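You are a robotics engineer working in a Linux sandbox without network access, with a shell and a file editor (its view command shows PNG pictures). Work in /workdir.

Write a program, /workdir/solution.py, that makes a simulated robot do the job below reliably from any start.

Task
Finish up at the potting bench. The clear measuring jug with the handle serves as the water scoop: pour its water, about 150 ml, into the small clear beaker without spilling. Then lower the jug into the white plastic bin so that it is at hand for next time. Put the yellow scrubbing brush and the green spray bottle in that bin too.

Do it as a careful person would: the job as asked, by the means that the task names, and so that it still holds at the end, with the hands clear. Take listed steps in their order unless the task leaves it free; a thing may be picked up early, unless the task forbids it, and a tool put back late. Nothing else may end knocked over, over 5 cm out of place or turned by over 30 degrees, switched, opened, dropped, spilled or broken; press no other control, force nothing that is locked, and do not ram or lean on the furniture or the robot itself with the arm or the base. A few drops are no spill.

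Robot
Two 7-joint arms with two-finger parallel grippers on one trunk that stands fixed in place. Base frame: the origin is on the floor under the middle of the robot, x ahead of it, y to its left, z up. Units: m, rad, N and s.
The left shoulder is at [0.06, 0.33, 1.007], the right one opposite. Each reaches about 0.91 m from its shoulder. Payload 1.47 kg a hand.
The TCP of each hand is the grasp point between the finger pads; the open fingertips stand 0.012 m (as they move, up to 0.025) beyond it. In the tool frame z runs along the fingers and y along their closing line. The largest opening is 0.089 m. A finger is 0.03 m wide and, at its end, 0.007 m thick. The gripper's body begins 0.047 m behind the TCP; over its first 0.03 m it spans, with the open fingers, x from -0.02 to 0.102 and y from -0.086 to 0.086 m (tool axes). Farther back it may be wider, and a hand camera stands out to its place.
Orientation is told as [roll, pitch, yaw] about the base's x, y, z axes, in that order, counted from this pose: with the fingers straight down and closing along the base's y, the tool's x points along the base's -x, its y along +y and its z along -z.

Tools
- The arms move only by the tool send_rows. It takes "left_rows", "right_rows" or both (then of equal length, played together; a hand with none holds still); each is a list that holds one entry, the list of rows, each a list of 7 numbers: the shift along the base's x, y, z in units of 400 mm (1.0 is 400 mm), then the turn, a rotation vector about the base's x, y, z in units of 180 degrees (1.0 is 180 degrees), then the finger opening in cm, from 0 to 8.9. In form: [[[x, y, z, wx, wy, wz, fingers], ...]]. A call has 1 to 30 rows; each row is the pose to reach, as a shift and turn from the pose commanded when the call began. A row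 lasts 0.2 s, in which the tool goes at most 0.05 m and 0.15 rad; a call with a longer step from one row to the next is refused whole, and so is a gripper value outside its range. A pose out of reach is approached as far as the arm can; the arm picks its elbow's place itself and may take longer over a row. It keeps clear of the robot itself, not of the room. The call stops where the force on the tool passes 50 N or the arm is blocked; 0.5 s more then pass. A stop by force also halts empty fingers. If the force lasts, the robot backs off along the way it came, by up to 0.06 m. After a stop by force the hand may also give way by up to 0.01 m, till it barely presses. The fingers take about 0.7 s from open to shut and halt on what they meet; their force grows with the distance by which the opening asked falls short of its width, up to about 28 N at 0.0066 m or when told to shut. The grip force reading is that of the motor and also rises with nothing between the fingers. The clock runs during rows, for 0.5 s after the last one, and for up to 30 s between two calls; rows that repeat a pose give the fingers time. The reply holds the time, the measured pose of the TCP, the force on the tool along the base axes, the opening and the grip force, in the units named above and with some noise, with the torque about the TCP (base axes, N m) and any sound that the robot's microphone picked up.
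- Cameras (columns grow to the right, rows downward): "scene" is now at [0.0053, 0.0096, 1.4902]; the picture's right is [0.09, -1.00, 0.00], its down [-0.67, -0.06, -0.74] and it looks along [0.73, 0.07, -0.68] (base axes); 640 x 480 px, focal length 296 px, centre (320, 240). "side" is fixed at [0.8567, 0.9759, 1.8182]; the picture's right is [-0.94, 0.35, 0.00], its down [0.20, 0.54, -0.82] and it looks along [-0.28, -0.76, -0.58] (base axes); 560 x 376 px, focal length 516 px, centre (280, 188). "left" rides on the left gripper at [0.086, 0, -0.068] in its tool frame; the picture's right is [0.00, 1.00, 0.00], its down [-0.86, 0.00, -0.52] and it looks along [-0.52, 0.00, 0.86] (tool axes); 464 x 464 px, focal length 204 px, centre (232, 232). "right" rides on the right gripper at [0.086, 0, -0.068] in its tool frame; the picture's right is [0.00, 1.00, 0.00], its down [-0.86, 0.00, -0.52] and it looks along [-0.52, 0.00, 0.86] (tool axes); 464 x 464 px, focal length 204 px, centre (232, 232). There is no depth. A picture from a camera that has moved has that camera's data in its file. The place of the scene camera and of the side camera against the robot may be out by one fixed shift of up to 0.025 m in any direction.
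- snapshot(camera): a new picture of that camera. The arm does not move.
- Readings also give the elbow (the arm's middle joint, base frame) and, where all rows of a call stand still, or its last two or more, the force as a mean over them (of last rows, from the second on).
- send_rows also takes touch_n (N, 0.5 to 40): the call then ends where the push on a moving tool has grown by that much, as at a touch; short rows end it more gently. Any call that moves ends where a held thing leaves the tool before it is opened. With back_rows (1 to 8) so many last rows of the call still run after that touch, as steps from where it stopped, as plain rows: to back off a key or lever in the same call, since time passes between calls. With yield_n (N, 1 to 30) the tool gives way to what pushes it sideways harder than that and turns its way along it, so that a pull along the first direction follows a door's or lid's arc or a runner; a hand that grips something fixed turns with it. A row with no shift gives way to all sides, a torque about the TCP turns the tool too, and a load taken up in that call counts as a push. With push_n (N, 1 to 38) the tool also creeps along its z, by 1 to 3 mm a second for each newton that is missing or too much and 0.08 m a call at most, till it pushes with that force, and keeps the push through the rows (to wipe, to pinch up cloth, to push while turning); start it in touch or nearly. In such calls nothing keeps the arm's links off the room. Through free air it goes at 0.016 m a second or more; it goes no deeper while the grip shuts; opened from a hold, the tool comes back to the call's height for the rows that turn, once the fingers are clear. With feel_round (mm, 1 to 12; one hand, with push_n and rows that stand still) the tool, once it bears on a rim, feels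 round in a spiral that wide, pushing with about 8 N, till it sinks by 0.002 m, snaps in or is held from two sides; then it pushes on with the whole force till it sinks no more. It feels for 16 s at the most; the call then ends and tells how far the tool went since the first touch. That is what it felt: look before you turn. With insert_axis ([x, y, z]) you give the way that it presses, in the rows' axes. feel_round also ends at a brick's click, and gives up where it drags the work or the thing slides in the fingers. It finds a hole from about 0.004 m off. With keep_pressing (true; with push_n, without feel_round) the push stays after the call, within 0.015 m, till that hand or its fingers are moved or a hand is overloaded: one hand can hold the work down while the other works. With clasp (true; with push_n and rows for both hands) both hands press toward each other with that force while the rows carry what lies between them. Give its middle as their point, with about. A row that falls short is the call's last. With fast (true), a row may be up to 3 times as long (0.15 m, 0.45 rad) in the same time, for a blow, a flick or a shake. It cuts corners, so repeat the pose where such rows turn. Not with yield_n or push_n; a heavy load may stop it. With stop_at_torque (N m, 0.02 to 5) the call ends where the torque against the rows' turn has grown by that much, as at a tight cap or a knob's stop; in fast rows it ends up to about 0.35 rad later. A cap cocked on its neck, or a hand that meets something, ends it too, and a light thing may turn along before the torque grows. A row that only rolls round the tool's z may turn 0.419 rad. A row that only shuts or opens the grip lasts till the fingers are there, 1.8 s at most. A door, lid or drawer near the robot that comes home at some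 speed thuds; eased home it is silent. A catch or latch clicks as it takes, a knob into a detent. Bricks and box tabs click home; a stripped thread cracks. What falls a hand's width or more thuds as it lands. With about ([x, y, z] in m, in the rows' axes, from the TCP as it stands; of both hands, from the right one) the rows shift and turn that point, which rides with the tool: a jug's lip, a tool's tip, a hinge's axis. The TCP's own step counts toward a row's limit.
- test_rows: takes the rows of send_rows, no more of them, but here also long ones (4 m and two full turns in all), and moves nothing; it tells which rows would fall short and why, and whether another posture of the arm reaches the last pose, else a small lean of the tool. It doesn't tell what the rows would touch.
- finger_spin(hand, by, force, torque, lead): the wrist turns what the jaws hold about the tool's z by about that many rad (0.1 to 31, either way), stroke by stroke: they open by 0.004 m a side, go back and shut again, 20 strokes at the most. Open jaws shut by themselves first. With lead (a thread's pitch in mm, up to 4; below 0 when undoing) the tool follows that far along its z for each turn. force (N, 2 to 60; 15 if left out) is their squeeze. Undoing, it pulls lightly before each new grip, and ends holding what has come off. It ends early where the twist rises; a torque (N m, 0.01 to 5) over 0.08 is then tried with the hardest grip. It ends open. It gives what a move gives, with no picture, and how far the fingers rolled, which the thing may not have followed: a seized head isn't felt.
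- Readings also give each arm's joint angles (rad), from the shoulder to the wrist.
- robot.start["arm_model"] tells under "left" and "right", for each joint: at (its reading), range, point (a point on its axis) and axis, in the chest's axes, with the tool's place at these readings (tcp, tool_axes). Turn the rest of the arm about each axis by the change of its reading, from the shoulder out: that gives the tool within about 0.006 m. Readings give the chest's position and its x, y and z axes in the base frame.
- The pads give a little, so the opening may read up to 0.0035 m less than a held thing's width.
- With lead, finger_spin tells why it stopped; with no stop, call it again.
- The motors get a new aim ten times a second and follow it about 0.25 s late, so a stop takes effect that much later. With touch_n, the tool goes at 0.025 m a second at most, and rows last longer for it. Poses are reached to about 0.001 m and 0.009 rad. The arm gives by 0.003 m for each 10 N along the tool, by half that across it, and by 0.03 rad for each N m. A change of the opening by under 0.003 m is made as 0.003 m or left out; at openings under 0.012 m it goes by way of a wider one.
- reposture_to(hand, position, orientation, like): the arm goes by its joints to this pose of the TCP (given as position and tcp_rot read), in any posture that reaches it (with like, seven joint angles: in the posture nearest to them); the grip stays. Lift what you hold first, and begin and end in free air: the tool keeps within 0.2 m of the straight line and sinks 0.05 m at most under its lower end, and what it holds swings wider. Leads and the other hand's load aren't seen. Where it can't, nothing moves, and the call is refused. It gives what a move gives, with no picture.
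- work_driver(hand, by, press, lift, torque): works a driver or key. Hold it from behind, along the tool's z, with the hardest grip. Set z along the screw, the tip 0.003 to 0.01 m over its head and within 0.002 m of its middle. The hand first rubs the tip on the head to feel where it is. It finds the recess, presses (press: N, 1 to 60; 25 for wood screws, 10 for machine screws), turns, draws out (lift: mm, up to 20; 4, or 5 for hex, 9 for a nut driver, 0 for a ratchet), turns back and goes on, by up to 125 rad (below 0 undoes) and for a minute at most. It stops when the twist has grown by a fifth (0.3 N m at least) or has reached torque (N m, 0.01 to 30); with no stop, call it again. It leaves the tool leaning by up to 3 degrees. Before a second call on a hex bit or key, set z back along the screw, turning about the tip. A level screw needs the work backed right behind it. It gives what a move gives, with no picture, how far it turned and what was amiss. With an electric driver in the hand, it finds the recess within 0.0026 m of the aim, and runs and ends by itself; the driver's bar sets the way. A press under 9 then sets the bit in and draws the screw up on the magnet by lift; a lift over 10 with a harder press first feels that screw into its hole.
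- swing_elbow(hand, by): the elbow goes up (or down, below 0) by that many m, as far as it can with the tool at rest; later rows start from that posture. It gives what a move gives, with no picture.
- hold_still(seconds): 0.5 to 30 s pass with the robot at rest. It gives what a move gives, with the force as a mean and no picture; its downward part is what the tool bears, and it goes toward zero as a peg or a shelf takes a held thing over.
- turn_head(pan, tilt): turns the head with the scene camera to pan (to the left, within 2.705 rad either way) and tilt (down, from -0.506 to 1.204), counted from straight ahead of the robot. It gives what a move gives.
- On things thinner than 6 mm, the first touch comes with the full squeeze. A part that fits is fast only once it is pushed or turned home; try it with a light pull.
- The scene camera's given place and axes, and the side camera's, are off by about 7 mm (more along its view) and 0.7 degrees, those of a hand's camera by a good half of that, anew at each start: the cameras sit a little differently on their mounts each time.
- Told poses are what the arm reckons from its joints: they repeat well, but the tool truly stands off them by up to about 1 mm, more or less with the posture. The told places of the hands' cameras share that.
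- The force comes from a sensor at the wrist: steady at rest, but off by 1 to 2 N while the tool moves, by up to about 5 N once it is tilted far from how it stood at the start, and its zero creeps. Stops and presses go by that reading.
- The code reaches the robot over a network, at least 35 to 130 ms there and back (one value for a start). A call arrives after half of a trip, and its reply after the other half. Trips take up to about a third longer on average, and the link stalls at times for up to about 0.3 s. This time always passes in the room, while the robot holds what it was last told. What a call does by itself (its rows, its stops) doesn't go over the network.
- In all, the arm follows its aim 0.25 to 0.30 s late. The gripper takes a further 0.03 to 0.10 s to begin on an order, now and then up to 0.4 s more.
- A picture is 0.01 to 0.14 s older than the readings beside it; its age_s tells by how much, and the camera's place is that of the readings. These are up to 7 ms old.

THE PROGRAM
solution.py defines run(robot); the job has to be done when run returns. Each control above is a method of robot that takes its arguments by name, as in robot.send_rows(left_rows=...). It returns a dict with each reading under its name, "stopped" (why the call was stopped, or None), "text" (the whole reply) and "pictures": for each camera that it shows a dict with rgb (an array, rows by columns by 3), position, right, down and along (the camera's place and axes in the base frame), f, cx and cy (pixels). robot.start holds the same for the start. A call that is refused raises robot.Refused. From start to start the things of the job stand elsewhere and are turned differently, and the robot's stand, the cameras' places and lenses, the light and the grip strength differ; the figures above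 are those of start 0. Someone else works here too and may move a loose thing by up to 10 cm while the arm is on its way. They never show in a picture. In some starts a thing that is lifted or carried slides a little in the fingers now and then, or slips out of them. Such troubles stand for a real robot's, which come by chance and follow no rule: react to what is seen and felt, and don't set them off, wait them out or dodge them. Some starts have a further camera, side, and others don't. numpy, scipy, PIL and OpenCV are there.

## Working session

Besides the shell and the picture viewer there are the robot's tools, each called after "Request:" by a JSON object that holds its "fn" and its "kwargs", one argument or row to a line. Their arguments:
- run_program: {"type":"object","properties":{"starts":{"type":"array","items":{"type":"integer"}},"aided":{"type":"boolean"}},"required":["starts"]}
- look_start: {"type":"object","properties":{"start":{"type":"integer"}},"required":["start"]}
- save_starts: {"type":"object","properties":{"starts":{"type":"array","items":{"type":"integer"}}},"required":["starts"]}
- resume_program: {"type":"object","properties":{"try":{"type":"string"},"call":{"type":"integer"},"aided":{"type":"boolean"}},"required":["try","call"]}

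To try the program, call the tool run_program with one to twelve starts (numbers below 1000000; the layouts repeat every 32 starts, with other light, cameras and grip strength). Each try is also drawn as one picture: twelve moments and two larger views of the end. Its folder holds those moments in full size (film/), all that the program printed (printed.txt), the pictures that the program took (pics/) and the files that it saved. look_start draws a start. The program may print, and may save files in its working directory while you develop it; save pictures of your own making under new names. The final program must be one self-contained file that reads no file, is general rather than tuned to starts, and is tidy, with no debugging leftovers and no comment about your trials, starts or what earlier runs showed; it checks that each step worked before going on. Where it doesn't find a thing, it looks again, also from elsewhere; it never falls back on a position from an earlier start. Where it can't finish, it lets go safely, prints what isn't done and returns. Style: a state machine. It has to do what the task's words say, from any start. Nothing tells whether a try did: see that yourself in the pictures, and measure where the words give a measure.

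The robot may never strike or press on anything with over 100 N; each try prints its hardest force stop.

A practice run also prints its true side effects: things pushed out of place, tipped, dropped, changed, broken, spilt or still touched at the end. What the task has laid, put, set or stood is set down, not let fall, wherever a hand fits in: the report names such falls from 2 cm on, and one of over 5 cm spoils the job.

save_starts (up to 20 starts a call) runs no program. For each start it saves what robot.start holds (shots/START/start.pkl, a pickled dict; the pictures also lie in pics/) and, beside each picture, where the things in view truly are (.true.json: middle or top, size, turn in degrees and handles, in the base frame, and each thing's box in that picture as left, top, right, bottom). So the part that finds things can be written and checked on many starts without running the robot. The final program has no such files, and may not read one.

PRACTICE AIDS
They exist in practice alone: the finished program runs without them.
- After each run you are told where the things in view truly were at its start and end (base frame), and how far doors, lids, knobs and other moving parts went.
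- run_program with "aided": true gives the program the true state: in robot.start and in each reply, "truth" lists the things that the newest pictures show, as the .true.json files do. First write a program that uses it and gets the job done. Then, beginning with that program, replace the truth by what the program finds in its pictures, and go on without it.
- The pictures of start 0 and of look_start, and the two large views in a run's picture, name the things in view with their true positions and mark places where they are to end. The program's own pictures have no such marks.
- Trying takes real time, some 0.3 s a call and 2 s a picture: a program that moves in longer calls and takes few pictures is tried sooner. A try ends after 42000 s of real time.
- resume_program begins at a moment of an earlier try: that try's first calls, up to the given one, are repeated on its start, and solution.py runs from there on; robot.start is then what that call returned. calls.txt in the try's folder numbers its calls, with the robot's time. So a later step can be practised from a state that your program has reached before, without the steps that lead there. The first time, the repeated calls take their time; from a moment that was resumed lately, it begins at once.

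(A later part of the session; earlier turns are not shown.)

```bash
cd /workdir && cat src/a_geometry.py src/b_arm.py
```

```text
"""Potting bench: pour the jug's water into the beaker, then put jug, brush and spray bottle in the bin.

The things are found by fitting their known shapes to the camera pictures. Every move is first played
through on a model of the arm, to keep it within reach and clear of the room. A state machine (Job)
runs the steps, checks each one, and goes back to looking whenever a check fails.
"""
import itertools
from contextlib import suppress
from dataclasses import dataclass, field, replace

import cv2
import numpy as np
from scipy import ndimage
from scipy.spatial.transform import Rotation

BENCH = 0.90          # height of the bench top
BENCH_DEPTH = 0.60
BIN_FLOOR = 0.004     # thickness of the bin's floor
HANDS = ("left", "right")
rad = np.radians


# ---------------------------------------------------------------- poses (4 x 4, in batches)

def shift(x=0.0, y=0.0, z=0.0):
    xyz = np.stack(np.broadcast_arrays(x, y, z), -1)
    out = np.tile(np.eye(4), xyz.shape[:-1] + (1, 1))
    out[..., :3, 3] = xyz
    return out


def turn(vector):
    vector = np.asarray(vector, float)
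    out = np.tile(np.eye(4), vector.shape[:-1] + (1, 1))
    out[..., :3, :3] = Rotation.from_rotvec(vector.reshape(-1, 3)).as_matrix().reshape(vector.shape + (3,))
    return out


def turn_x(angle):
    return turn(np.multiply.outer(angle, (1, 0, 0)))


def turn_y(angle):
    return turn(np.multiply.outer(angle, (0, 1, 0)))


def turn_z(angle):
    return turn(np.multiply.outer(angle, (0, 0, 1)))


def place(x, y, z, yaw=0.0):
    return shift(x, y, z) @ turn_z(yaw)


def invert(pose):
    return np.linalg.inv(pose)


def carry_points(pose, points):
    return points @ np.swapaxes(pose[..., :3, :3], -1, -2) + pose[..., None, :3, 3]


def difference(start, end):
    """The shift and the rotation vector, in base axes, that lead from one pose to another."""
    spin = end[..., :3, :3] @ np.swapaxes(start[..., :3, :3], -1, -2)
    vector = Rotation.from_matrix(spin.reshape(-1, 3, 3)).as_rotvec().reshape(spin.shape[:-1])
    return end[..., :3, 3] - start[..., :3, 3], vector


def advance(start, move, spin):
    out = turn(spin) @ start
    out[..., :3, 3] = start[..., :3, 3] + move
    return out


def has_moved(before, now, distance, angle):
    move, spin = difference(before, now)
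    return length(move) > distance or length(spin) > angle


def yaw_of(pose):
    return np.arctan2(pose[..., 1, 0], pose[..., 0, 0])


def tilt_of(pose):
    return np.arccos(np.clip(pose[..., 2, 2], -1, 1))


def has_fallen(pose):
    return tilt_of(pose) > rad(40)


def wrap(angle):
    return (angle + np.pi) % (2 * np.pi) - np.pi


def length(vector):
    return np.linalg.norm(vector, axis=-1)


def combinations(*values):
    return np.array(list(itertools.product(*values)), float).T


FINGERS_DOWN = turn_y(np.pi)


# ---------------------------------------------------------------- the things' shapes

def ring(z, a, b=None, count=16, x=0.0):
    angle = np.linspace(0, 2 * np.pi, count, endpoint=False)
    return np.c_[x + a * np.cos(angle), (b or a) * np.sin(angle), np.full(count, z)]


def prism(outline, half_width):
    """An outline in the xz plane, drawn out along y."""
    return np.array([(x, side * half_width, z) for x, z in outline for side in (-1, 1)])


def rod(start, end, radius):
    ball = np.vstack([ring(radius * np.sin(a), radius * np.cos(a), count=8) for a in rad([-65, -25, 0, 25, 65])])
    return np.vstack([ball + start, ball + end])


def line(corners, step):
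    """Evenly spaced points along a chain of corners."""
    corners = np.asarray(corners, float)
    run = np.r_[0, np.cumsum(length(np.diff(corners, axis=0)))]
    at = np.linspace(0, run[-1], int(run[-1] / step) + 2)
    return np.stack([np.interp(at, run, column) for column in corners.T], -1)


def thin_out(points, count):
    chosen = [int(np.argmax(length(points - points.mean(0))))]
    distance = length(points - points[chosen[0]])
    while len(chosen) < count:
        chosen.append(int(np.argmax(distance)))
        distance = np.minimum(distance, length(points - points[chosen[-1]]))
    return points[chosen]


def hull_points(parts, count):
    """Points spread over a body that is made of convex parts."""
    between = [(part[:, None] * share + part[None] * (1 - share)).reshape(-1, 3)
               for part in parts for share in (0.25, 0.5)]
    return thin_out(np.vstack(between), count)


@dataclass
class Shape:
    """A kind of thing. Its frame stands in the middle of its foot, z up."""
    label: str
    height: float
    solids: list                                  # for clearance: (middle, half sizes, corner radius)
    points: np.ndarray = None                     # for clearance when it is carried
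    parts: list = field(default_factory=list)     # what it looks like: (colour, corners of a convex part)
    falls: list = field(default_factory=list)     # the attitudes in which it may lie after a fall

    @property
    def middle(self):
        return np.array([[0, 0, self.height / 2]])

    def lowest(self, poses):
        return (poses[..., 2, :3] @ self.points.T).min(-1) + poses[..., 2, 3]

    def lying(self):
        """Its poses after a fall, with its middle over the origin."""
        poses = [attitude @ shift(z=-self.height / 2) for attitude in self.falls]
        return [shift(z=-self.lowest(pose)) @ pose for pose in poses]


JUG_HEIGHT, JUG_RIM, JUG_FOOT = 0.145, 0.0593, 0.0495
JUG_LIP = np.array([-0.0715, 0.0, 0.143])
BEAKER_HEIGHT, BEAKER_RIM = 0.095, 0.0345
BIN_HALF, BIN_HEIGHT = np.array([0.15, 0.18]), 0.10


def jug_rim():
    """The rim, from the lip round to the lip. The handle is at +x."""
    angle = rad(np.linspace(138, 0, 24))
    spout = [JUG_LIP, (-0.0703, 0.005, 0.143), (-0.0660, 0.0125, 0.1435), (-0.056, 0.0255, 0.1445)]
    half = np.vstack([spout, np.c_[JUG_RIM * np.cos(angle), JUG_RIM * np.sin(angle), np.full(24, JUG_HEIGHT)]])
    return np.vstack([half, half[-2::-1] * (1, -1, 1)])


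JUG_HANDLE = np.array([(0.059, 0, 0.131), (0.082, 0, 0.131), (0.092, 0, 0.126), (0.096, 0, 0.115), (0.093, 0, 0.026)])


def jug_shape():
    wall = [ring(z, JUG_FOOT + (JUG_RIM - JUG_FOOT) * z / JUG_HEIGHT) for z in (0, 0.035, 0.07, 0.105)]
    points = np.vstack(wall + [line(jug_rim(), 0.02), line(JUG_HANDLE + (0.005, 0, 0), 0.02)])
    solids = [((0, 0, 0.0725), (0.06, 0.06, 0.0725), 0.06), ((0.015, 0, 0.08), (0.087, 0.012, 0.065), 0.005)]
    falls = [turn_x(side * rad(86)) @ turn_z(-side * rad(26)) for side in (-1, 1)]
    return Shape("jug", JUG_HEIGHT, solids, points, [], falls)


def brush_shape():
    half = [(-0.0815, 0.012), (-0.074, 0.023), (0.038, 0.0315), (0.058, 0.024), (0.0815, 0.004)]
    block = np.array([(x, side * y, z) for x, y in half for side in (-1, 1) for z in (0.022, 0.036)])
    bar = [(-0.066, 0, 0.040), (-0.062, 0, 0.060), (-0.048, 0, 0.072), (0.030, 0, 0.072), (0.046, 0, 0.060),
           (0.054, 0, 0.040)]
    parts = [block] + [rod(a, b, 0.012) for a, b in zip(bar, bar[1:])]
    points = hull_points([np.vstack([block, block * (0.97, 0.95, 0)])] + parts[1:], 70)
    solids = [((0, 0, 0.018), (0.082, 0.032, 0.018), 0.015), ((-0.008, 0, 0.06), (0.072, 0.012, 0.024), 0.01)]
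    return Shape("brush", 0.084, solids, points, [("yellow", part) for part in parts], turn_x(rad([-110, 110])))


def bottle_shape():
    """The nozzle and the trigger are at -x."""
    body = np.vstack([ring(0, 0.038, 0.023), ring(0.008, 0.041, 0.026), ring(0.06, 0.041, 0.026)])
    shoulder = np.vstack([ring(0.07, 0.041, 0.026), ring(0.085, 0.037, 0.024), ring(0.13, 0.0135)])
    neck = np.vstack([ring(0.13, 0.0135), ring(0.152, 0.0135)])
    collar = np.vstack([ring(0.152, 0.0165), ring(0.172, 0.0165), ring(0.186, 0.013)])
    trigger = prism([(-0.034, 0.194), (-0.042, 0.194), (-0.047, 0.168), (-0.045, 0.149), (-0.04, 0.149)], 0.0045)
    nozzle = prism([(-0.057, 0.204), (-0.057, 0.221), (-0.044, 0.221), (-0.044, 0.204)], 0.0085)
    head = prism([(-0.043, 0.224), (0.022, 0.222), (0.033, 0.214), (0.036, 0.187), (-0.015, 0.19),
                  (-0.043, 0.198)], 0.012)
    tail = prism([(0.033, 0.214), (0.041, 0.179), (0.036, 0.177), (0.02, 0.187)], 0.012)
    parts = [("printed", body), ("green", shoulder), ("green", neck), ("orange", collar), ("orange", trigger),
             ("orange", nozzle), ("white", head), ("white", tail)]
    solids = [((0, 0, 0.05), (0.042, 0.027, 0.05), 0.022), ((0, 0, 0.125), (0.028, 0.02, 0.025), 0.018),
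              ((-0.0075, 0, 0.187), (0.05, 0.016, 0.038), 0.005)]
    points = hull_points([part for _, part in parts], 70)
    return Shape("spray bottle", 0.225, solids, points, parts, turn_x(rad([-95, 95])))


def bin_shape():
    (a, b), h = BIN_HALF, BIN_HEIGHT / 2
    walls = [((side * (a - 0.003), 0, h), (0.003, b, h), 0.0) for side in (-1, 1)]
    walls += [((0, side * (b - 0.003), h), (a, 0.003, h), 0.0) for side in (-1, 1)]
    edges = [line([(a, b, z), (-a, b, z), (-a, -b, z), (a, -b, z), (a, b, z)], 0.04) for z in (0, BIN_HEIGHT)]
    return Shape("bin", BIN_HEIGHT, walls, np.vstack(edges), [("white", np.vstack(edges))])


def beaker_shape():
    points = np.vstack([ring(0, BEAKER_RIM), ring(BEAKER_HEIGHT, BEAKER_RIM)])
    solids = [((0, 0, BEAKER_HEIGHT / 2), (0.037, 0.037, BEAKER_HEIGHT / 2), 0.037)]
    return Shape("beaker", BEAKER_HEIGHT, solids, points)


SHAPES = {"bin": bin_shape(), "brush": brush_shape(), "bottle": bottle_shape(), "jug": jug_shape(),
          "beaker": beaker_shape()}


def solids_at(name, pose):
    return [(pose @ shift(*middle), np.array(half), radius) for middle, half, radius in SHAPES[name].solids]


def box_solid(low, high):
    low, high = np.array(low, float), np.array(high, float)
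    return shift(*(low + high) / 2), (high - low) / 2, 0.0


def post_solid(middle, radius, half_height):
    return shift(*middle), np.array([radius, radius, half_height]), radius


def clearance(points, radii, solids, horizon=0.06):
    """The least gap between each set of balls (sets, balls, 3) and the solids, up to the horizon."""
    least = np.full(len(points), horizon, np.float32)
    points = points.astype(np.float32)
    middle = (points.max(1) + points.min(1)) / 2
    spread = length(points.max(1) - middle) + np.max(radii)

    def distance(at, pose, half, radius):
        local = np.abs((at - pose[:3, 3].astype(np.float32)) @ pose[:3, :3].astype(np.float32))
        x, y = local[..., 0] - np.float32(half[0] - radius), local[..., 1] - np.float32(half[1] - radius)
        side = np.hypot(np.maximum(x, 0), np.maximum(y, 0)) + np.minimum(np.maximum(x, y), 0) - np.float32(radius)
        top = local[..., 2] - np.float32(half[2])
        return np.hypot(np.maximum(side, 0), np.maximum(top, 0)) + np.minimum(np.maximum(side, top), 0)

    for solid in solids:
        near = distance(middle, *solid) - spread < least
        if near.any():
            least[near] = np.minimum(least[near], (distance(points[near], *solid) - radii).min(1))
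    return least


@dataclass
class World:
    """What is known of the room: the bench's edges, the things' poses, and patches of low clutter."""
    front: float
    right_end: float
    things: dict
    clutter: list

    @property
    def wall(self):
        return self.front + BENCH_DEPTH

    def bench(self):
        return box_solid((self.front, self.right_end, 0.0), (self.wall, 3.0, BENCH))

    def obstacles(self, without=None):
        solids = [box_solid((self.wall, -3.0, 0.0), (self.wall + 1, 3.0, 3.0))] + self.clutter
        for name, pose in self.things.items():
            if name != without:
                solids += solids_at(name, pose)
        return solids

    def moved(self, name, pose):
        return replace(self, things={**self.things, name: pose})

    def without(self, name):
        return replace(self, things={other: pose for other, pose in self.things.items() if other != name})

    def within_walls(self, name, poses, leeway=0.0):
        """Whether the thing, at these poses, reaches below the bin's rim, and only inside the bin."""
        local = carry_points(invert(self.things["bin"]) @ poses, SHAPES[name].points)
        low, inside = local[..., 2] < BIN_HEIGHT, (np.abs(local[..., :2]) < BIN_HALF + leeway).all(-1)
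        return low.any(-1) & (inside | ~low).all(-1)

    def in_bin(self, name):
        return name in self.things and bool(self.within_walls(name, self.things[name], 0.012))


# ---------------------------------------------------------------- the arm

def finger_tip(opening):
    """How far the fingers reach beyond the TCP."""
    return 0.026 - 1.7 * opening ** 2


def hand_balls(opening):
    """Balls (x, y, z, radius in the tool frame) that cover the fingers and the gripper's body."""
    y = opening / 2
    balls = [(x, side * (y + 0.005), z, 0.006) for side in (-1, 1) for x in (-0.01, 0.01)
             for z in finger_tip(opening) - np.array([0.004, 0.021, 0.038])]
    for side in (-1, 1):
        balls += [(0, side * (y + 0.014), -0.04, 0.016), (0, side * (y + 0.026), -0.064, 0.017),
                  (0, side * 0.035, -0.09, 0.033)]
    return np.array(balls)


HALF_OPEN, WIDE_OPEN = 0.056, 0.089
HAND_BALLS = hand_balls(HALF_OPEN)
WRIST_BALLS = np.array([(0.086, 0, -0.07, 0.025), (0.06, 0, -0.105, 0.018), (-0.043, 0, -0.11, 0.022),
                        (0, 0, -0.125, 0.052), (0, 0, -0.165, 0.05), (0, 0, -0.205, 0.05), (0, 0, -0.25, 0.06)])
FOREARM = np.array([0.0, 0.075, 0.15, 0.225, 0.3])     # balls on the forearm, counted from the wrist
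LINK_RADII = np.r_[WRIST_BALLS[:, 3], 0.065, 0.062, 0.058, 0.055, 0.06, 0.085]
ELBOW_REACH = 0.14                                     # of its housing, which stands out to the side


class Arm:
    """The kinematics of one arm. Joint angles come in batches (count, 7)."""

    def __init__(self, start, hand):
        model, chest = start["arm_model"][hand], np.array(start["chest position"])
        self.hand = hand
        self.outward = 1.0 if hand == "left" else -1.0
        self.zero = np.array(model["at"])
        self.points = np.array(model["point"]) + chest
        self.axes = np.array(model["axis"]) / length(np.array(model["axis"]))[:, None]
        self.tool = shift(*(np.array(model["tcp"]) + chest))
        self.tool[:3, :3] = Rotation.from_matrix(np.array(model["tool_axes"]).T).as_matrix()
        self.cross = [np.cross(np.eye(3), axis) for axis in self.axes]
        self.shoulder = self.points[0]
        self.forearm_sign = np.sign((self.points[3] - self.points[4]) @ self.axes[4])
        # The limits keep the elbow from locking straight and the hand from folding onto the arm.
        self.low, self.high = np.array(model["range"]).T
        self.low[[3, 5]] = 0.55, -1.3
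        self.high[[3, 5]] = 2.95, 2.75

    def forward(self, joints):
        """The tool's pose, and each joint's point and axis."""
        spin, move = np.tile(np.eye(3), (len(joints), 1, 1)), np.zeros((len(joints), 3))
        points, axes = np.empty((2, len(joints), 7, 3))
        angles = (joints - self.zero)[:, :, None, None]
        for i, cross in enumerate(self.cross):
            points[:, i], axes[:, i] = spin @ self.points[i] + move, spin @ self.axes[i]
            spin = spin @ (np.eye(3) + np.sin(angles[:, i]) * cross + (1 - np.cos(angles[:, i])) * (cross @ cross))
            move = points[:, i] - spin @ self.points[i]
        tool = shift(*move.T)
        tool[:, :3, :3] = spin
        return tool @ self.tool, points, axes

    def correction(self, joints, target, damping=1e-5):
        """The least change of the joints that takes the tool to the target, as the robot's control picks it."""
        tool, points, axes = self.forward(joints)
        move, spin = difference(tool, target)
        error = np.c_[move, 0.3 * spin]
        rates = np.concatenate([np.cross(axes, tool[:, None, :3, 3] - points), 0.3 * axes], 2)
        normal = np.swapaxes(rates, 1, 2) @ rates + damping * np.eye(6)
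        return (rates @ np.linalg.solve(normal, error[..., None]))[..., 0], length(error)

    def postures(self, targets, elbows=(-0.7, 0.0, 0.7), wrists=(-1.3, 0.0, 1.3)):
        """Postures that reach the targets: the index of the target, and the joints."""
        index, elbow, wrist = combinations(range(len(targets)), elbows, wrists)
        index = index.astype(int)
        targets = targets[index]
        reach = targets[:, :3, 3] - 0.25 * targets[:, :3, 2] - self.shoulder
        joints = np.tile([0.0, -0.1, 0.0, 1.6, 0.0, 1.1, 0.0], (len(index), 1))
        joints[:, 0] = self.axes[0, 2] * (np.arctan2(reach[:, 1], reach[:, 0]) + elbow)
        joints[:, 2] = -self.axes[0, 2] * elbow
        joints[:, 4] = wrist
        for _ in range(30):
            change, error = self.correction(joints, targets, 1e-3)
            joints += change * np.minimum(1, 0.5 / (np.abs(change).max(1, keepdims=True) + 1e-9))
            joints[:, 6] = wrap(joints[:, 6])
            joints[:, :6] = np.clip(joints[:, :6], self.low[:6] + 0.1, self.high[:6] - 0.1)
        good = (error < 0.001) & (self.joint_room(joints) > 0.09)
        _, first = np.unique(np.c_[index, np.round(joints / 0.5)][good], axis=0, return_index=True)
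        return index[good][first], joints[good][first]

    def joint_room(self, joints):
        return np.minimum(joints - self.low, self.high - joints).min(-1)

    def balls(self, joints):
        """The tool's pose, and the middles of the balls of the links."""
        tool, points, axes = self.forward(joints)
        forearm = points[:, 4, None] + self.forearm_sign * FOREARM[:, None] * axes[:, 4, None]
        links = np.concatenate([carry_points(tool, WRIST_BALLS[:, :3]), forearm, points[:, 3, None]], 1)
        return tool, links

    def solids(self, joints):
        """This arm as an obstacle to the other one."""
        (tool,), (links,) = self.balls(joints[None])
        hand, upper_arm = (tool @ shift(z=-0.02))[:3, 3], (links[-1] + self.shoulder) / 2
        balls = [*zip(links, LINK_RADII), (hand, 0.08), (upper_arm, 0.09)]
        return [post_solid(middle, radius, radius) for middle, radius in balls] + [self.column()]

    def column(self):
        return post_solid(self.shoulder - (0, 0, 0.1), 0.075, 0.18)

    def trunk(self):
        return [post_solid((0, 0, 1.1), 0.05, 0.5), box_solid((-0.2, -0.5, 0.0), (0.2, 0.5, 0.75))]

    def pose_at(self, x, y, z, heading, lean):
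        """A pose of the tool with the camera on top. Positive y and heading lie to the arm's own side."""
        return place(x, self.outward * y, z, self.outward * heading) @ turn_y(-lean) @ turn_x(np.pi)

    def posture_at(self, *where):
        return self.postures(self.pose_at(*where)[None], (0.0,), (0.0,))[1][0]
```

```bash
cd /workdir && cat src/c_plan.py
```

```text
# ---------------------------------------------------------------- ways to grip

@dataclass
class Grip:
    tool: np.ndarray       # the tool's pose in the thing's frame
    way_out: np.ndarray    # the direction, in the thing's frame, from which the hand comes
    opening: float         # of the fingers, before and after
    width: float           # what they read when shut on it
    cost: float
    catches: bool          # whether the thing, if it slides, comes to rest on the fingers
    high_cost: float       # what comes on top if the thing is to be lifted over the bin's rim with it

    def backed_off(self, distance):
        return shift(*self.way_out * distance) @ self.tool

    def leaving(self, hold):
        """The open hand's way out. To get from under what may rest on it, it first ducks below where it gripped."""
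        first = shift(z=-0.008) @ self.tool if self.catches else hold
        return np.array([first, shift(*self.way_out * HOVER) @ first])


def make_grip(tool, opening, width, cost, rise=0.0, catches=False, high_cost=0.0):
    way_out = (0, 0, rise) - tool[:3, 2]
    return Grip(tool, way_out / length(way_out), opening, width, cost, catches, high_cost)


def jug_grip(around, lean, side, cost):
    """A deep pinch of the wall. It holds far more twist than a pinch of the narrow handle."""
    depth = 0.111 + 0.023 * lean
    at = shift(0.048 + 0.066 * depth, side * 0.0065 * np.sin(lean), depth)
    tool = turn_z(around) @ at @ turn_y(rad(5)) @ turn_z(side * np.pi / 2) @ turn_y(lean) @ FINGERS_DOWN
    return make_grip(tool, 0.044, 0.007, cost, rise=0.7)


def pouring_grips():
    """Beside the handle, leaning toward the spout, so that the hand's camera has the lip in view."""
    return [jug_grip(-side * rad(around), rad(lean), side, 0.01 * abs(around - 75) + 0.02 * abs(lean - 30))
            for side in (-1, 1) for around in (50, 75, 100) for lean in (25, 35, 45)]


def jug_grips():
    return [jug_grip(rad(way * around), rad(lean), side, 0.01 * abs(lean - 25))
            for way in (-1, 1) for around in (45, 80, 115) for side in (-1, 1) for lean in (5, 25, 45)]


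def brush_grips():
    """By its handle, or by the edge of its block if it lies on its side."""
    grips = []
    for end, lean, roll in itertools.product((0, np.pi), (-15, 0, 15, 30, 45), (0, -18, 18)):
        tool = place(-0.006, 0, 0.070, end) @ turn_x(rad(roll)) @ turn_y(rad(lean)) @ FINGERS_DOWN
        grips.append(make_grip(tool, HALF_OPEN, 0.0255, 0.015 * abs(lean - 10) + 0.15 * abs(roll), rise=0.5))
    for side, end, lean in itertools.product((-1, 1), (0, np.pi), (0, 20, 40)):
        edge = shift(-0.005, side * 0.026, 0.017) @ turn_x(-side * rad(95))
        grips.append(make_grip(edge @ turn_z(end) @ turn_y(rad(lean)) @ FINGERS_DOWN, 0.06, 0.036, 2.0))
    return grips


def bottle_grips():
    """By the collar, where the head catches on the fingers if it slides, or by the head. All spare the trigger.

    From well behind, the head's tail points at the palm; from the front, the trigger is close to a finger.
    """
    grips = []
    angles = [(45, 78), *itertools.product((65, 85, 100), (66, 78))]
    for side, (around, lean) in itertools.product((-1, 1), angles):
        height = 0.152 - 0.0006 * (78 - lean)
        tool = place(0, 0, height, side * rad(around)) @ turn_y(rad(lean)) @ FINGERS_DOWN @ shift(z=-0.01)
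        cost = {45: 1.8, 65: 0.9, 85: 1.3, 100: 3.0}[around] + 0.05 * (78 - lean)
        grips.append(make_grip(tool, HALF_OPEN if around < 50 else 0.046, 0.032, cost, catches=True))
    for end, lean in itertools.product((0, np.pi), rad([-15, 0, 20, 40, 55, 70, 82])):
        x, z = -0.018 * np.sin(lean) * bool(end), 0.184 + 0.025 * np.cos(lean) + 0.015 * abs(np.sin(lean))
        tool = place(x, 0, z, end) @ turn_y(lean) @ FINGERS_DOWN
        grips.append(make_grip(tool, HALF_OPEN, 0.024, 3.5, rise=0.3, high_cost=16.0))
    return grips


def raising_grips():
    """For a bottle that lies on its side: by the collar, with the fingertips just clear of the bench.

    Those that lean far toward its foot can only drag it, but they reach farther.
    """
    leans = ((90, 0.012), (76, 0.015), (103, 0.013), (120, 0.0155), (135, 0.0185))
    return [make_grip(place(0, 0, 0.153, side * np.pi / 2) @ turn_y(rad(lean)) @ FINGERS_DOWN @ shift(z=-back),
                      0.046, 0.032, 0.05 * abs(90 - lean)) for side in (-1, 1) for lean, back in leans]


# ---------------------------------------------------------------- planning

HOVER, CLOSE_BY = 0.13, 0.06      # how far from its grip the hand stops to look
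FARTHEST_BACK = -0.75             # of the shoulder's second joint, in a posture that is reached by the joints
USUAL_COST, REGRIP_COST, LYING_COST = 5.0, 8.0, 14.0      # of stowing a thing, and what comes on top
FAILED_COST = 2.5                 # of a grip, for each time that it has come to nothing
EASY_REACH = 0.60                 # from a shoulder, for a thing that lies on the bench
LAST_DROP = 0.035                 # how far over its spot a thing is when it starts straight down
# Heights of a carried thing's foot over the bench, each with its cost.
OVER_BENCH = ((0.045, 0.0), (0.125, 2.5))
OVER_RIM = ((0.122, 2.2), (0.142, 0.7), (0.185, 1.1))
# The lip during the pour: the jug's tilt in degrees, how far short of the beaker's middle, how high over its rim.
POUR_PATH = np.array([(20, 0.05, 0.085), (45, 0.028, 0.042), (62, 0.016, 0.019), (78, 0.016, 0.012),
                      (100, 0.012, 0.012)])
POUR_PATH[:, 0] = rad(POUR_PATH[:, 0])


def pouring_pose(beaker, heading, extra, tilt):
    """The jug's pose at a tilt. Its handle points along the heading; the lip is raised by the extra height."""
    back, up = (np.interp(tilt, POUR_PATH[:, 0], POUR_PATH[:, i]) for i in (1, 2))
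    over = place(beaker[0, 3], beaker[1, 3], BENCH + BEAKER_HEIGHT + extra, heading)
    return over @ shift(back, 0, up) @ turn_y(-tilt) @ shift(*-JUG_LIP)


def gap_cost(gap):
    return 5 * np.maximum(1 - gap / 0.03, 0) ** 2


def cell_of(poses, size=0.03):
    """A number that is the same for poses close together."""
    return (np.round(poses[:, :2, 3] / size) @ (1000, 10) + np.round(yaw_of(poses) / rad(60))).astype(int)


class Plans:
    """Alternatives that are played through together: arrays with one entry for each."""

    def __init__(self, **columns):
        self.__dict__.update(columns)

    def __len__(self):
        return len(self.cost)

    def __getitem__(self, index):
        return Plans(**{name: column[index] for name, column in vars(self).items()})

    def branch(self, **options):
        """Each alternative once with each of the options."""
        count = len(next(iter(options.values())))
        out = self[np.repeat(np.arange(len(self)), count)]
        vars(out).update({name: np.asarray(values)[np.tile(np.arange(count), len(self))]
                          for name, values in options.items()})
        return out

    def best(self, count, kinds=None, guess=0.0):
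        """The cheapest ones, but spread over the kinds."""
        cost = self.cost + guess
        order = np.argsort(cost)
        if kinds is not None:
            seen = {}
            rank = [next(seen.setdefault(kind, itertools.count())) for kind in kinds[order].tolist()]
            order = order[np.argsort(cost[order] + 0.7 * np.array(rank), kind="stable")]
        return self[order[:count]]


class Planner:
    """Plays moves through for one arm and one thing, in a world with the other arm at rest.

    A tight planner is content with narrower gaps, tries more grips, and rights a tilted thing only on its way.
    """

    def __init__(self, arm, world, other_arm, name=None, tight=False):
        self.arm, self.world, self.name, self.tight = arm, world, name, tight
        self.margin, self.breadth = (0.002, 4) if tight else (0.006, 1)
        self.around = world.obstacles(without=name) + other_arm + [arm.column()]
        self.room = self.around + [world.bench()] + arm.trunk()
        self.elbow_room = world.obstacles(without=name) + [world.bench()]
        self.target = solids_at(name, world.things[name]) if name in world.things else []

    def hand_gap(self, tools, solids):
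        return clearance(carry_points(tools, HAND_BALLS[:, :3]), HAND_BALLS[:, 3], solids)

    def gap(self, joints, standing=False):
        """The arm's least gap to the room, and that of its links to the thing if this is still standing."""
        tool, links = self.arm.balls(joints)
        return np.min([self.hand_gap(tool, self.room),
                       clearance(links, LINK_RADII, self.room + (self.target if standing else [])),
                       clearance(links[:, -1:], ELBOW_REACH, self.elbow_room)], 0)

    def thing_gap(self, poses):
        return clearance(carry_points(poses, SHAPES[self.name].points), 0.0, self.around)

    def stretch(self, tools):
        """How far the arm must stretch at the least for these poses: 0 at ease, 1 at its full length."""
        wrist = tools[..., :3, 3] - 0.247 * tools[..., :3, 2] - self.arm.shoulder
        along = np.sum(wrist * tools[..., :3, 2], -1)
        across = np.sqrt(np.maximum(np.sum(wrist ** 2, -1) - along ** 2, 0))
        return np.maximum(np.hypot(along, across - 0.076) - 0.55, 0) / 0.095

    def play(self, plans, route, holding=False, standing=False):
        """Follows each route (alternatives, poses, 4, 4) in straight lines; keeps and prices those that work.

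        What starts out too close may not get closer still, and a held thing must also get clear as it goes sideways.
        """
        good = self.stretch(route).max(1) < 1
        plans, route = plans[good], route[good]
        if not len(plans):
            return plans
        joints = plans.joints.copy()
        route = np.concatenate([self.arm.forward(joints)[0][:, None], route], 1)
        least_gap = np.minimum(self.margin, self.gap(joints, standing) - 0.002)
        least_held = self.thing_gap(route[:, 0] @ invert(plans.grip)) - 0.002 if holding else least_gap
        least_room = np.minimum(0.07, self.arm.joint_room(joints) - 0.02)
        gap, room, travel = np.full(len(plans), 1.0), np.full(len(plans), 1.0), np.zeros(len(plans))
        alive = np.ones(len(plans), bool)
        for leg in range(route.shape[1] - 1):
            move, spin = difference(route[:, leg], route[:, leg + 1])
            steps = np.ceil(np.maximum(length(move) / 0.02, length(spin) / 0.12) + 1e-6)
            for step in range(1, int(steps.max()) + 1):
                now = np.flatnonzero(alive & (steps >= step))
                if not len(now):
                    break
                share = (step / steps[now])[:, None]
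                target = advance(route[now, leg], share * move[now], share * spin[now])
                change, _ = self.arm.correction(joints[now], target)
                rest, error = self.arm.correction(joints[now] + change, target)
                joints[now] += change + rest
                travel[now] += length(change)
                arm_gap = self.gap(joints[now], standing)
                held_gap = self.thing_gap(target @ invert(plans.grip[now])) if holding else 1.0
                sideways = length((target - route[now, 0])[:, :2, 3])
                gap[now] = np.minimum(gap[now], np.minimum(arm_gap, held_gap))
                room[now] = np.minimum(room[now], self.arm.joint_room(joints[now]))
                alive[now] = ((error < 0.008) & (np.abs(change).max(1) < 0.45) & (room[now] > least_room[now])
                              & (arm_gap > least_gap[now])
                              & (held_gap > np.minimum(self.margin, least_held[now] + 0.15 * sideways)))
        plans.joints = joints
        plans.cost = plans.cost + 0.15 * travel + gap_cost(gap) + 4 * np.maximum(1 - room / 0.4, 0) ** 2
        return plans[alive]

    def swing_gap(self, start, end):
        """The least gap on the way from postures to postures by the joints."""
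        share = np.linspace(0, 1, 25)[1:, None, None]
        joints = (start + share * (end - start)).reshape(-1, 7)
        gap = np.minimum(self.gap(joints, standing=True), self.hand_gap(self.arm.forward(joints)[0], self.target))
        return gap.reshape(24, -1).min(0)

    def raised(self, joints):
        """The same postures with the shoulder drawn back, which lifts the hand."""
        joints = joints.copy()
        joints[..., 1] = np.clip(FARTHEST_BACK, joints[..., 1] - 0.45, joints[..., 1])
        return joints

    def swings(self, start, ends):
        """For each end posture, the postures to pass on a clear way to it, or None."""
        start = np.tile(start, (len(ends), 1))
        ways = [None] * len(ends)
        for stops in ([], [self.raised(ends)], [self.raised(start), self.raised(ends)]):
            todo = np.flatnonzero([way is None for way in ways])
            if len(todo):
                chain = [posture[todo] for posture in [start, *stops, ends]]
                gap = np.min([self.swing_gap(a, b) for a, b in zip(chain, chain[1:])], 0)
                need = np.minimum(0.04, np.minimum(self.gap(chain[0], standing=True),
                                                   self.gap(chain[-1], standing=True)) - 0.005)
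                for k in np.flatnonzero(gap > np.maximum(need, 0.0)):
                    ways[todo[k]] = [posture[k] for posture in chain[1:]]
        return ways

    def takes(self, grips, start, count=40):
        """Ways to come from the start posture and grip the thing where it stands."""
        pose, count = self.world.things[self.name], count * self.breadth
        tools = np.array([grip.tool for grip in grips])
        index, joints = self.arm.postures(pose @ tools)
        plans = Plans(choice=index, grip=tools[index], joints=joints, gripping=joints.copy(),
                      cost=np.array([grip.cost for grip in grips])[index] + 0.2 * np.abs(joints[:, 2]))
        if len(plans):
            plans = plans[self.gap(joints, standing=True) > self.margin]
        hovers = pose @ np.array([grip.backed_off(HOVER) for grip in grips])
        plans = self.play(plans, hovers[plans.choice, None], standing=True)
        plans = plans[plans.joints[:, 1] > FARTHEST_BACK]
        plans = plans.best(2 * count, plans.choice)
        plans.hover, plans.joints = plans.joints, plans.gripping
        plans = plans[np.array([way is not None for way in self.swings(start, plans.hover)], bool)]
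        plans.leaving = np.array([grip.leaving(grip.tool) for grip in grips])[plans.choice]
        return plans.best(count, plans.choice)

    def attitudes(self, start, goal, shares):
        """The thing's tilt on the way, without its yaw and with its lowest point at zero: (count, shares, 4, 4)."""
        first, last = (difference(turn_z(yaw_of(pose)), pose)[1][:, None] @ turn_z(yaw_of(pose))[:, :3, :3]
                       * (has_fallen(pose) | self.tight)[:, None, None] for pose in (start, goal))
        tilted = turn(first + shares[:, None] * (last - first))
        return shift(z=-SHAPES[self.name].lowest(tilted)) @ tilted

    def carries(self, plans, heights, shorts, count):
        """Adds the carry to each alternative's goal: up, over while turning either way round, and down.

        The high part may end short of the goal, which saves reach. The most promising are played through.
        """
        if not len(plans):
            return plans
        shares = np.linspace(0, 1, 4)
        plans.start = self.arm.forward(plans.joints)[0] @ invert(plans.grip)
        plans.tilted_grips = self.attitudes(plans.start, plans.goal, shares) @ plans.grip[:, None]
        level, short, long_way = combinations(range(len(heights)), shorts, (0, 1))
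        height, height_cost = np.array(heights)[level.astype(int)].T
        plans = plans.branch(height=height, height_cost=height_cost, short=short, long_way=long_way > 0)
        swing = wrap(yaw_of(plans.goal) - yaw_of(plans.start))
        plans.swing = np.where(plans.long_way, swing - np.copysign(2 * np.pi, swing), swing)
        plans = plans[np.abs(plans.swing) < 4.5]
        first, last = (plans.start @ plans.grip)[:, None, :2, 3], (plans.goal @ plans.grip)[:, None, :2, 3]
        outward = last - self.arm.shoulder[:2]
        last = last - plans.short[:, None, None] * outward / length(outward)[..., None]
        yaws = yaw_of(plans.start)[:, None] + shares * plans.swing[:, None]
        over = place(0, 0, BENCH + plans.height[:, None], yaws) @ plans.tilted_grips
        over[..., :2, 3] = first + shares[:, None] * (last - first)
        down = np.stack([shift(z=plans.last_drop) @ plans.goal, plans.goal], 1) @ plans.grip[:, None]
        plans.route = np.concatenate([over, down], 1)
        over_edge = self.world.front + 0.04 - (plans.route @ invert(plans.grip)[:, None])[..., 0, 3].min(1)
        plans.cost = plans.cost + plans.height_cost + 8 * plans.short + 30 * np.maximum(over_edge, 0)
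        stretch = self.stretch(plans.route).max(1)
        guess = (0.4 * np.abs(plans.swing) + 3 * stretch ** 2)[stretch < 1]
        plans = plans[stretch < 1]
        plans = plans.best(count, plans.kind * 10 + np.round(50 * plans.height), guess)
        return self.play(plans, plans.route, holding=True)

    def hand_fits(self, plans, poses):
        """The alternatives in which hand, wrist and thing are clear and in reach with the thing at these poses."""
        tools = poses @ plans.grip
        balls = np.vstack([HAND_BALLS, WRIST_BALLS])
        good = self.stretch(tools) < 1
        if good.any():
            good[good] = clearance(carry_points(tools[good], balls[:, :3]), balls[:, 3], self.room) > self.margin
        return good

    def pours(self, plans, count=8):
        """Adds the carry to the beaker and the pour, which ends where it began."""
        beaker = self.world.things["beaker"]
        heading, extra = combinations(rad(np.arange(0, 360, 15)), (0.0, 0.012))
        free = np.all([self.thing_gap(pouring_pose(beaker, heading, extra, tilt)) > 0.006
                       for tilt in POUR_PATH[:, 0]], 0)
        if not (free.any() and len(plans)):
            return plans[:0]
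        plans = plans.branch(heading=heading[free], extra=extra[free], last_drop=np.zeros(free.sum()))
        plans.cost = plans.cost + 200 * plans.extra
        for tilt in POUR_PATH[::-1, 0]:
            plans.goal = pouring_pose(beaker, plans.heading, plans.extra, tilt)
            plans = plans[self.hand_fits(plans, plans.goal)]
        plans.kind = plans.choice * 100 + np.round(plans.heading / rad(30))
        plans = self.carries(plans, OVER_BENCH, (0.0,), 1200)
        if not len(plans):
            return plans
        plans.at_beaker = plans.joints
        route = [pouring_pose(beaker, plans.heading, plans.extra, tilt) @ plans.grip for tilt in POUR_PATH[:, 0]]
        plans = self.play(plans, np.stack(route, 1), holding=True)
        plans.joints = plans.at_beaker
        return self.priced_to_the_bin(plans.best(count, plans.choice))

    def priced_to_the_bin(self, pours):
        """The pours, best first, with the cost of stowing the jug afterwards: at once, or after a new grip."""
        pours.number = np.arange(len(pours))
        stows, costs = self.stows(pours), pours.cost + REGRIP_COST
        if len(stows):
            np.minimum.at(costs, stows.number, stows.cost)
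        pours.cost = costs
        return pours.best(len(pours))

    def sets_down(self, plans, spots, costs, heights, shorts):
        """Adds the carry to one of the spots (poses of the thing), and the way out of the open hand."""
        if not (len(plans) and len(spots)):
            return plans[:0]
        plans = plans.branch(goal=spots, spot_cost=costs, kind=cell_of(spots),
                             last_drop=np.full(len(spots), LAST_DROP))
        plans.cost = plans.cost + plans.spot_cost
        plans = plans[self.hand_fits(plans, plans.goal)]
        plans = self.carries(plans.best(6000, plans.kind), heights, shorts, 1500)
        if not len(plans):
            return plans
        plans = self.play(plans, plans.goal[:, None] @ plans.leaving)
        return plans.best(200, plans.kind)

    def stows(self, plans):
        """Adds the carry to a free spot in the bin. Only what has fallen over may be laid there."""
        x, y, yaw = combinations(np.linspace(-0.11, 0.11, 15), np.linspace(-0.14, 0.14, 19), np.arange(12) * rad(30))
        spots = self.world.things["bin"] @ place(x, y, BIN_FLOOR, yaw)
        if has_fallen(self.world.things[self.name]):
            spots = np.vstack([spots] + [spots @ attitude for attitude in SHAPES[self.name].lying()])
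        spots = spots[self.world.within_walls(self.name, spots)]
        spots = spots[self.thing_gap(spots) > self.margin + 0.006] if len(spots) else spots
        return self.sets_down(plans, spots, LYING_COST * has_fallen(spots), OVER_RIM, (0.0, 0.05))

    def stands_up(self, plans):
        """Adds the move that raises a lying thing to a stand, or else drags it nearer. Its foot stays on the bench."""
        if not len(plans):
            return plans
        pose, shares, swings = self.world.things[self.name], np.linspace(0, 1, 9)[1:], rad(np.arange(-150, 151, 30))
        rising, lying = self.attitudes(np.array([pose, pose]), np.array([np.eye(4), pose]), shares)
        x, y = combinations((-0.24, -0.16, -0.08, 0, 0.08), np.linspace(-0.16, 0.16, 5))[..., None] * shares
        plans = plans.branch(track=place(pose[0, 3] + x, pose[1, 3] + y, BENCH + BIN_FLOOR, yaw_of(pose)),
                             track_cost=8 * np.hypot(x, y)[:, -1])
        plans = plans.branch(tilt=[turn_z(shares * swing) @ rising for swing in swings] + [lying],
                             tilt_cost=np.r_[0.5 * np.abs(swings), REGRIP_COST])
        path = plans.track @ plans.tilt
        plans.route, plans.goal = path @ plans.grip[:, None], path[:, -1]
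        too_near = self.near_edge(carry_points(plans.goal, SHAPES[self.name].middle)[:, 0, :2])
        too_far = has_fallen(plans.goal) * (length(plans.route[:, -1, :2, 3] - self.arm.shoulder[:2]) - EASY_REACH)
        plans.cost = plans.cost + plans.track_cost + plans.tilt_cost + 25 * too_near + 50 * np.maximum(too_far, 0)
        plans.cost += gap_cost(self.thing_gap(plans.goal))
        plans = plans[(plans.track_cost > 0) | ~has_fallen(plans.goal)]
        plans = self.play(plans, plans.route, holding=True)
        return self.play(plans, plans.goal[:, None] @ plans.leaving) if len(plans) else plans

    def near_edge(self, spots):
        """By how much these spots (x, y) are too near the bench's edge for a thing that may topple."""
        return np.maximum(0.2 - np.min(spots - (self.world.front, self.world.right_end), 1), 0)

    def low_moves(self, plans):
        """Adds a straight carry close over the bench, to where a fall from higher up would do little harm."""
        tool = self.arm.forward(plans.joints)[0][0]
        thing = tool @ invert(plans.grip[0])
        x, y = combinations(*[np.linspace(-0.24, 0.24, 17)] * 2)
        moves = shift(x, y, BENCH + OVER_BENCH[0][0] - SHAPES[self.name].lowest(thing))
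        middles = carry_points(moves @ thing, SHAPES[self.name].middle)[:, 0, :2]
        on_beaker = 0.2 - length(middles - self.world.things.get("beaker", np.eye(4))[:2, 3])
        out_of_reach = length(np.abs(middles) - np.abs(self.arm.shoulder[:2])) - EASY_REACH
        plans = plans.branch(via=moves @ tool)
        harm = self.near_edge(middles) + np.maximum(on_beaker, 0) + np.maximum(out_of_reach, 0)
        plans.cost = plans.cost + 25 * harm + 4 * np.hypot(x, y)
        return self.play(plans, plans.via[:, None], holding=True).best(6)

    def shifts(self, plans, handy):
        """Adds the carry to a free spot on the bench, if possible near the handy place."""
        x, y, yaw = combinations(self.world.front + np.arange(0.08, 0.45, 0.04), np.arange(-0.44, 0.5, 0.04),
                                 rad(np.arange(0, 360, 30)))
        spots = place(x, y, BENCH, yaw)
        points = carry_points(spots, SHAPES[self.name].points)
        gap = self.thing_gap(spots)
        on_bench = points[..., 0].min(1) > self.world.front + 0.01
        free = on_bench & (gap > 0.025) & ~self.world.within_walls(self.name, spots)
        costs = 12 * length(spots[:, :2, 3] - handy) + 30 * (0.06 - gap)
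        return self.sets_down(plans, spots[free], costs[free], OVER_BENCH, (0.0,))
```

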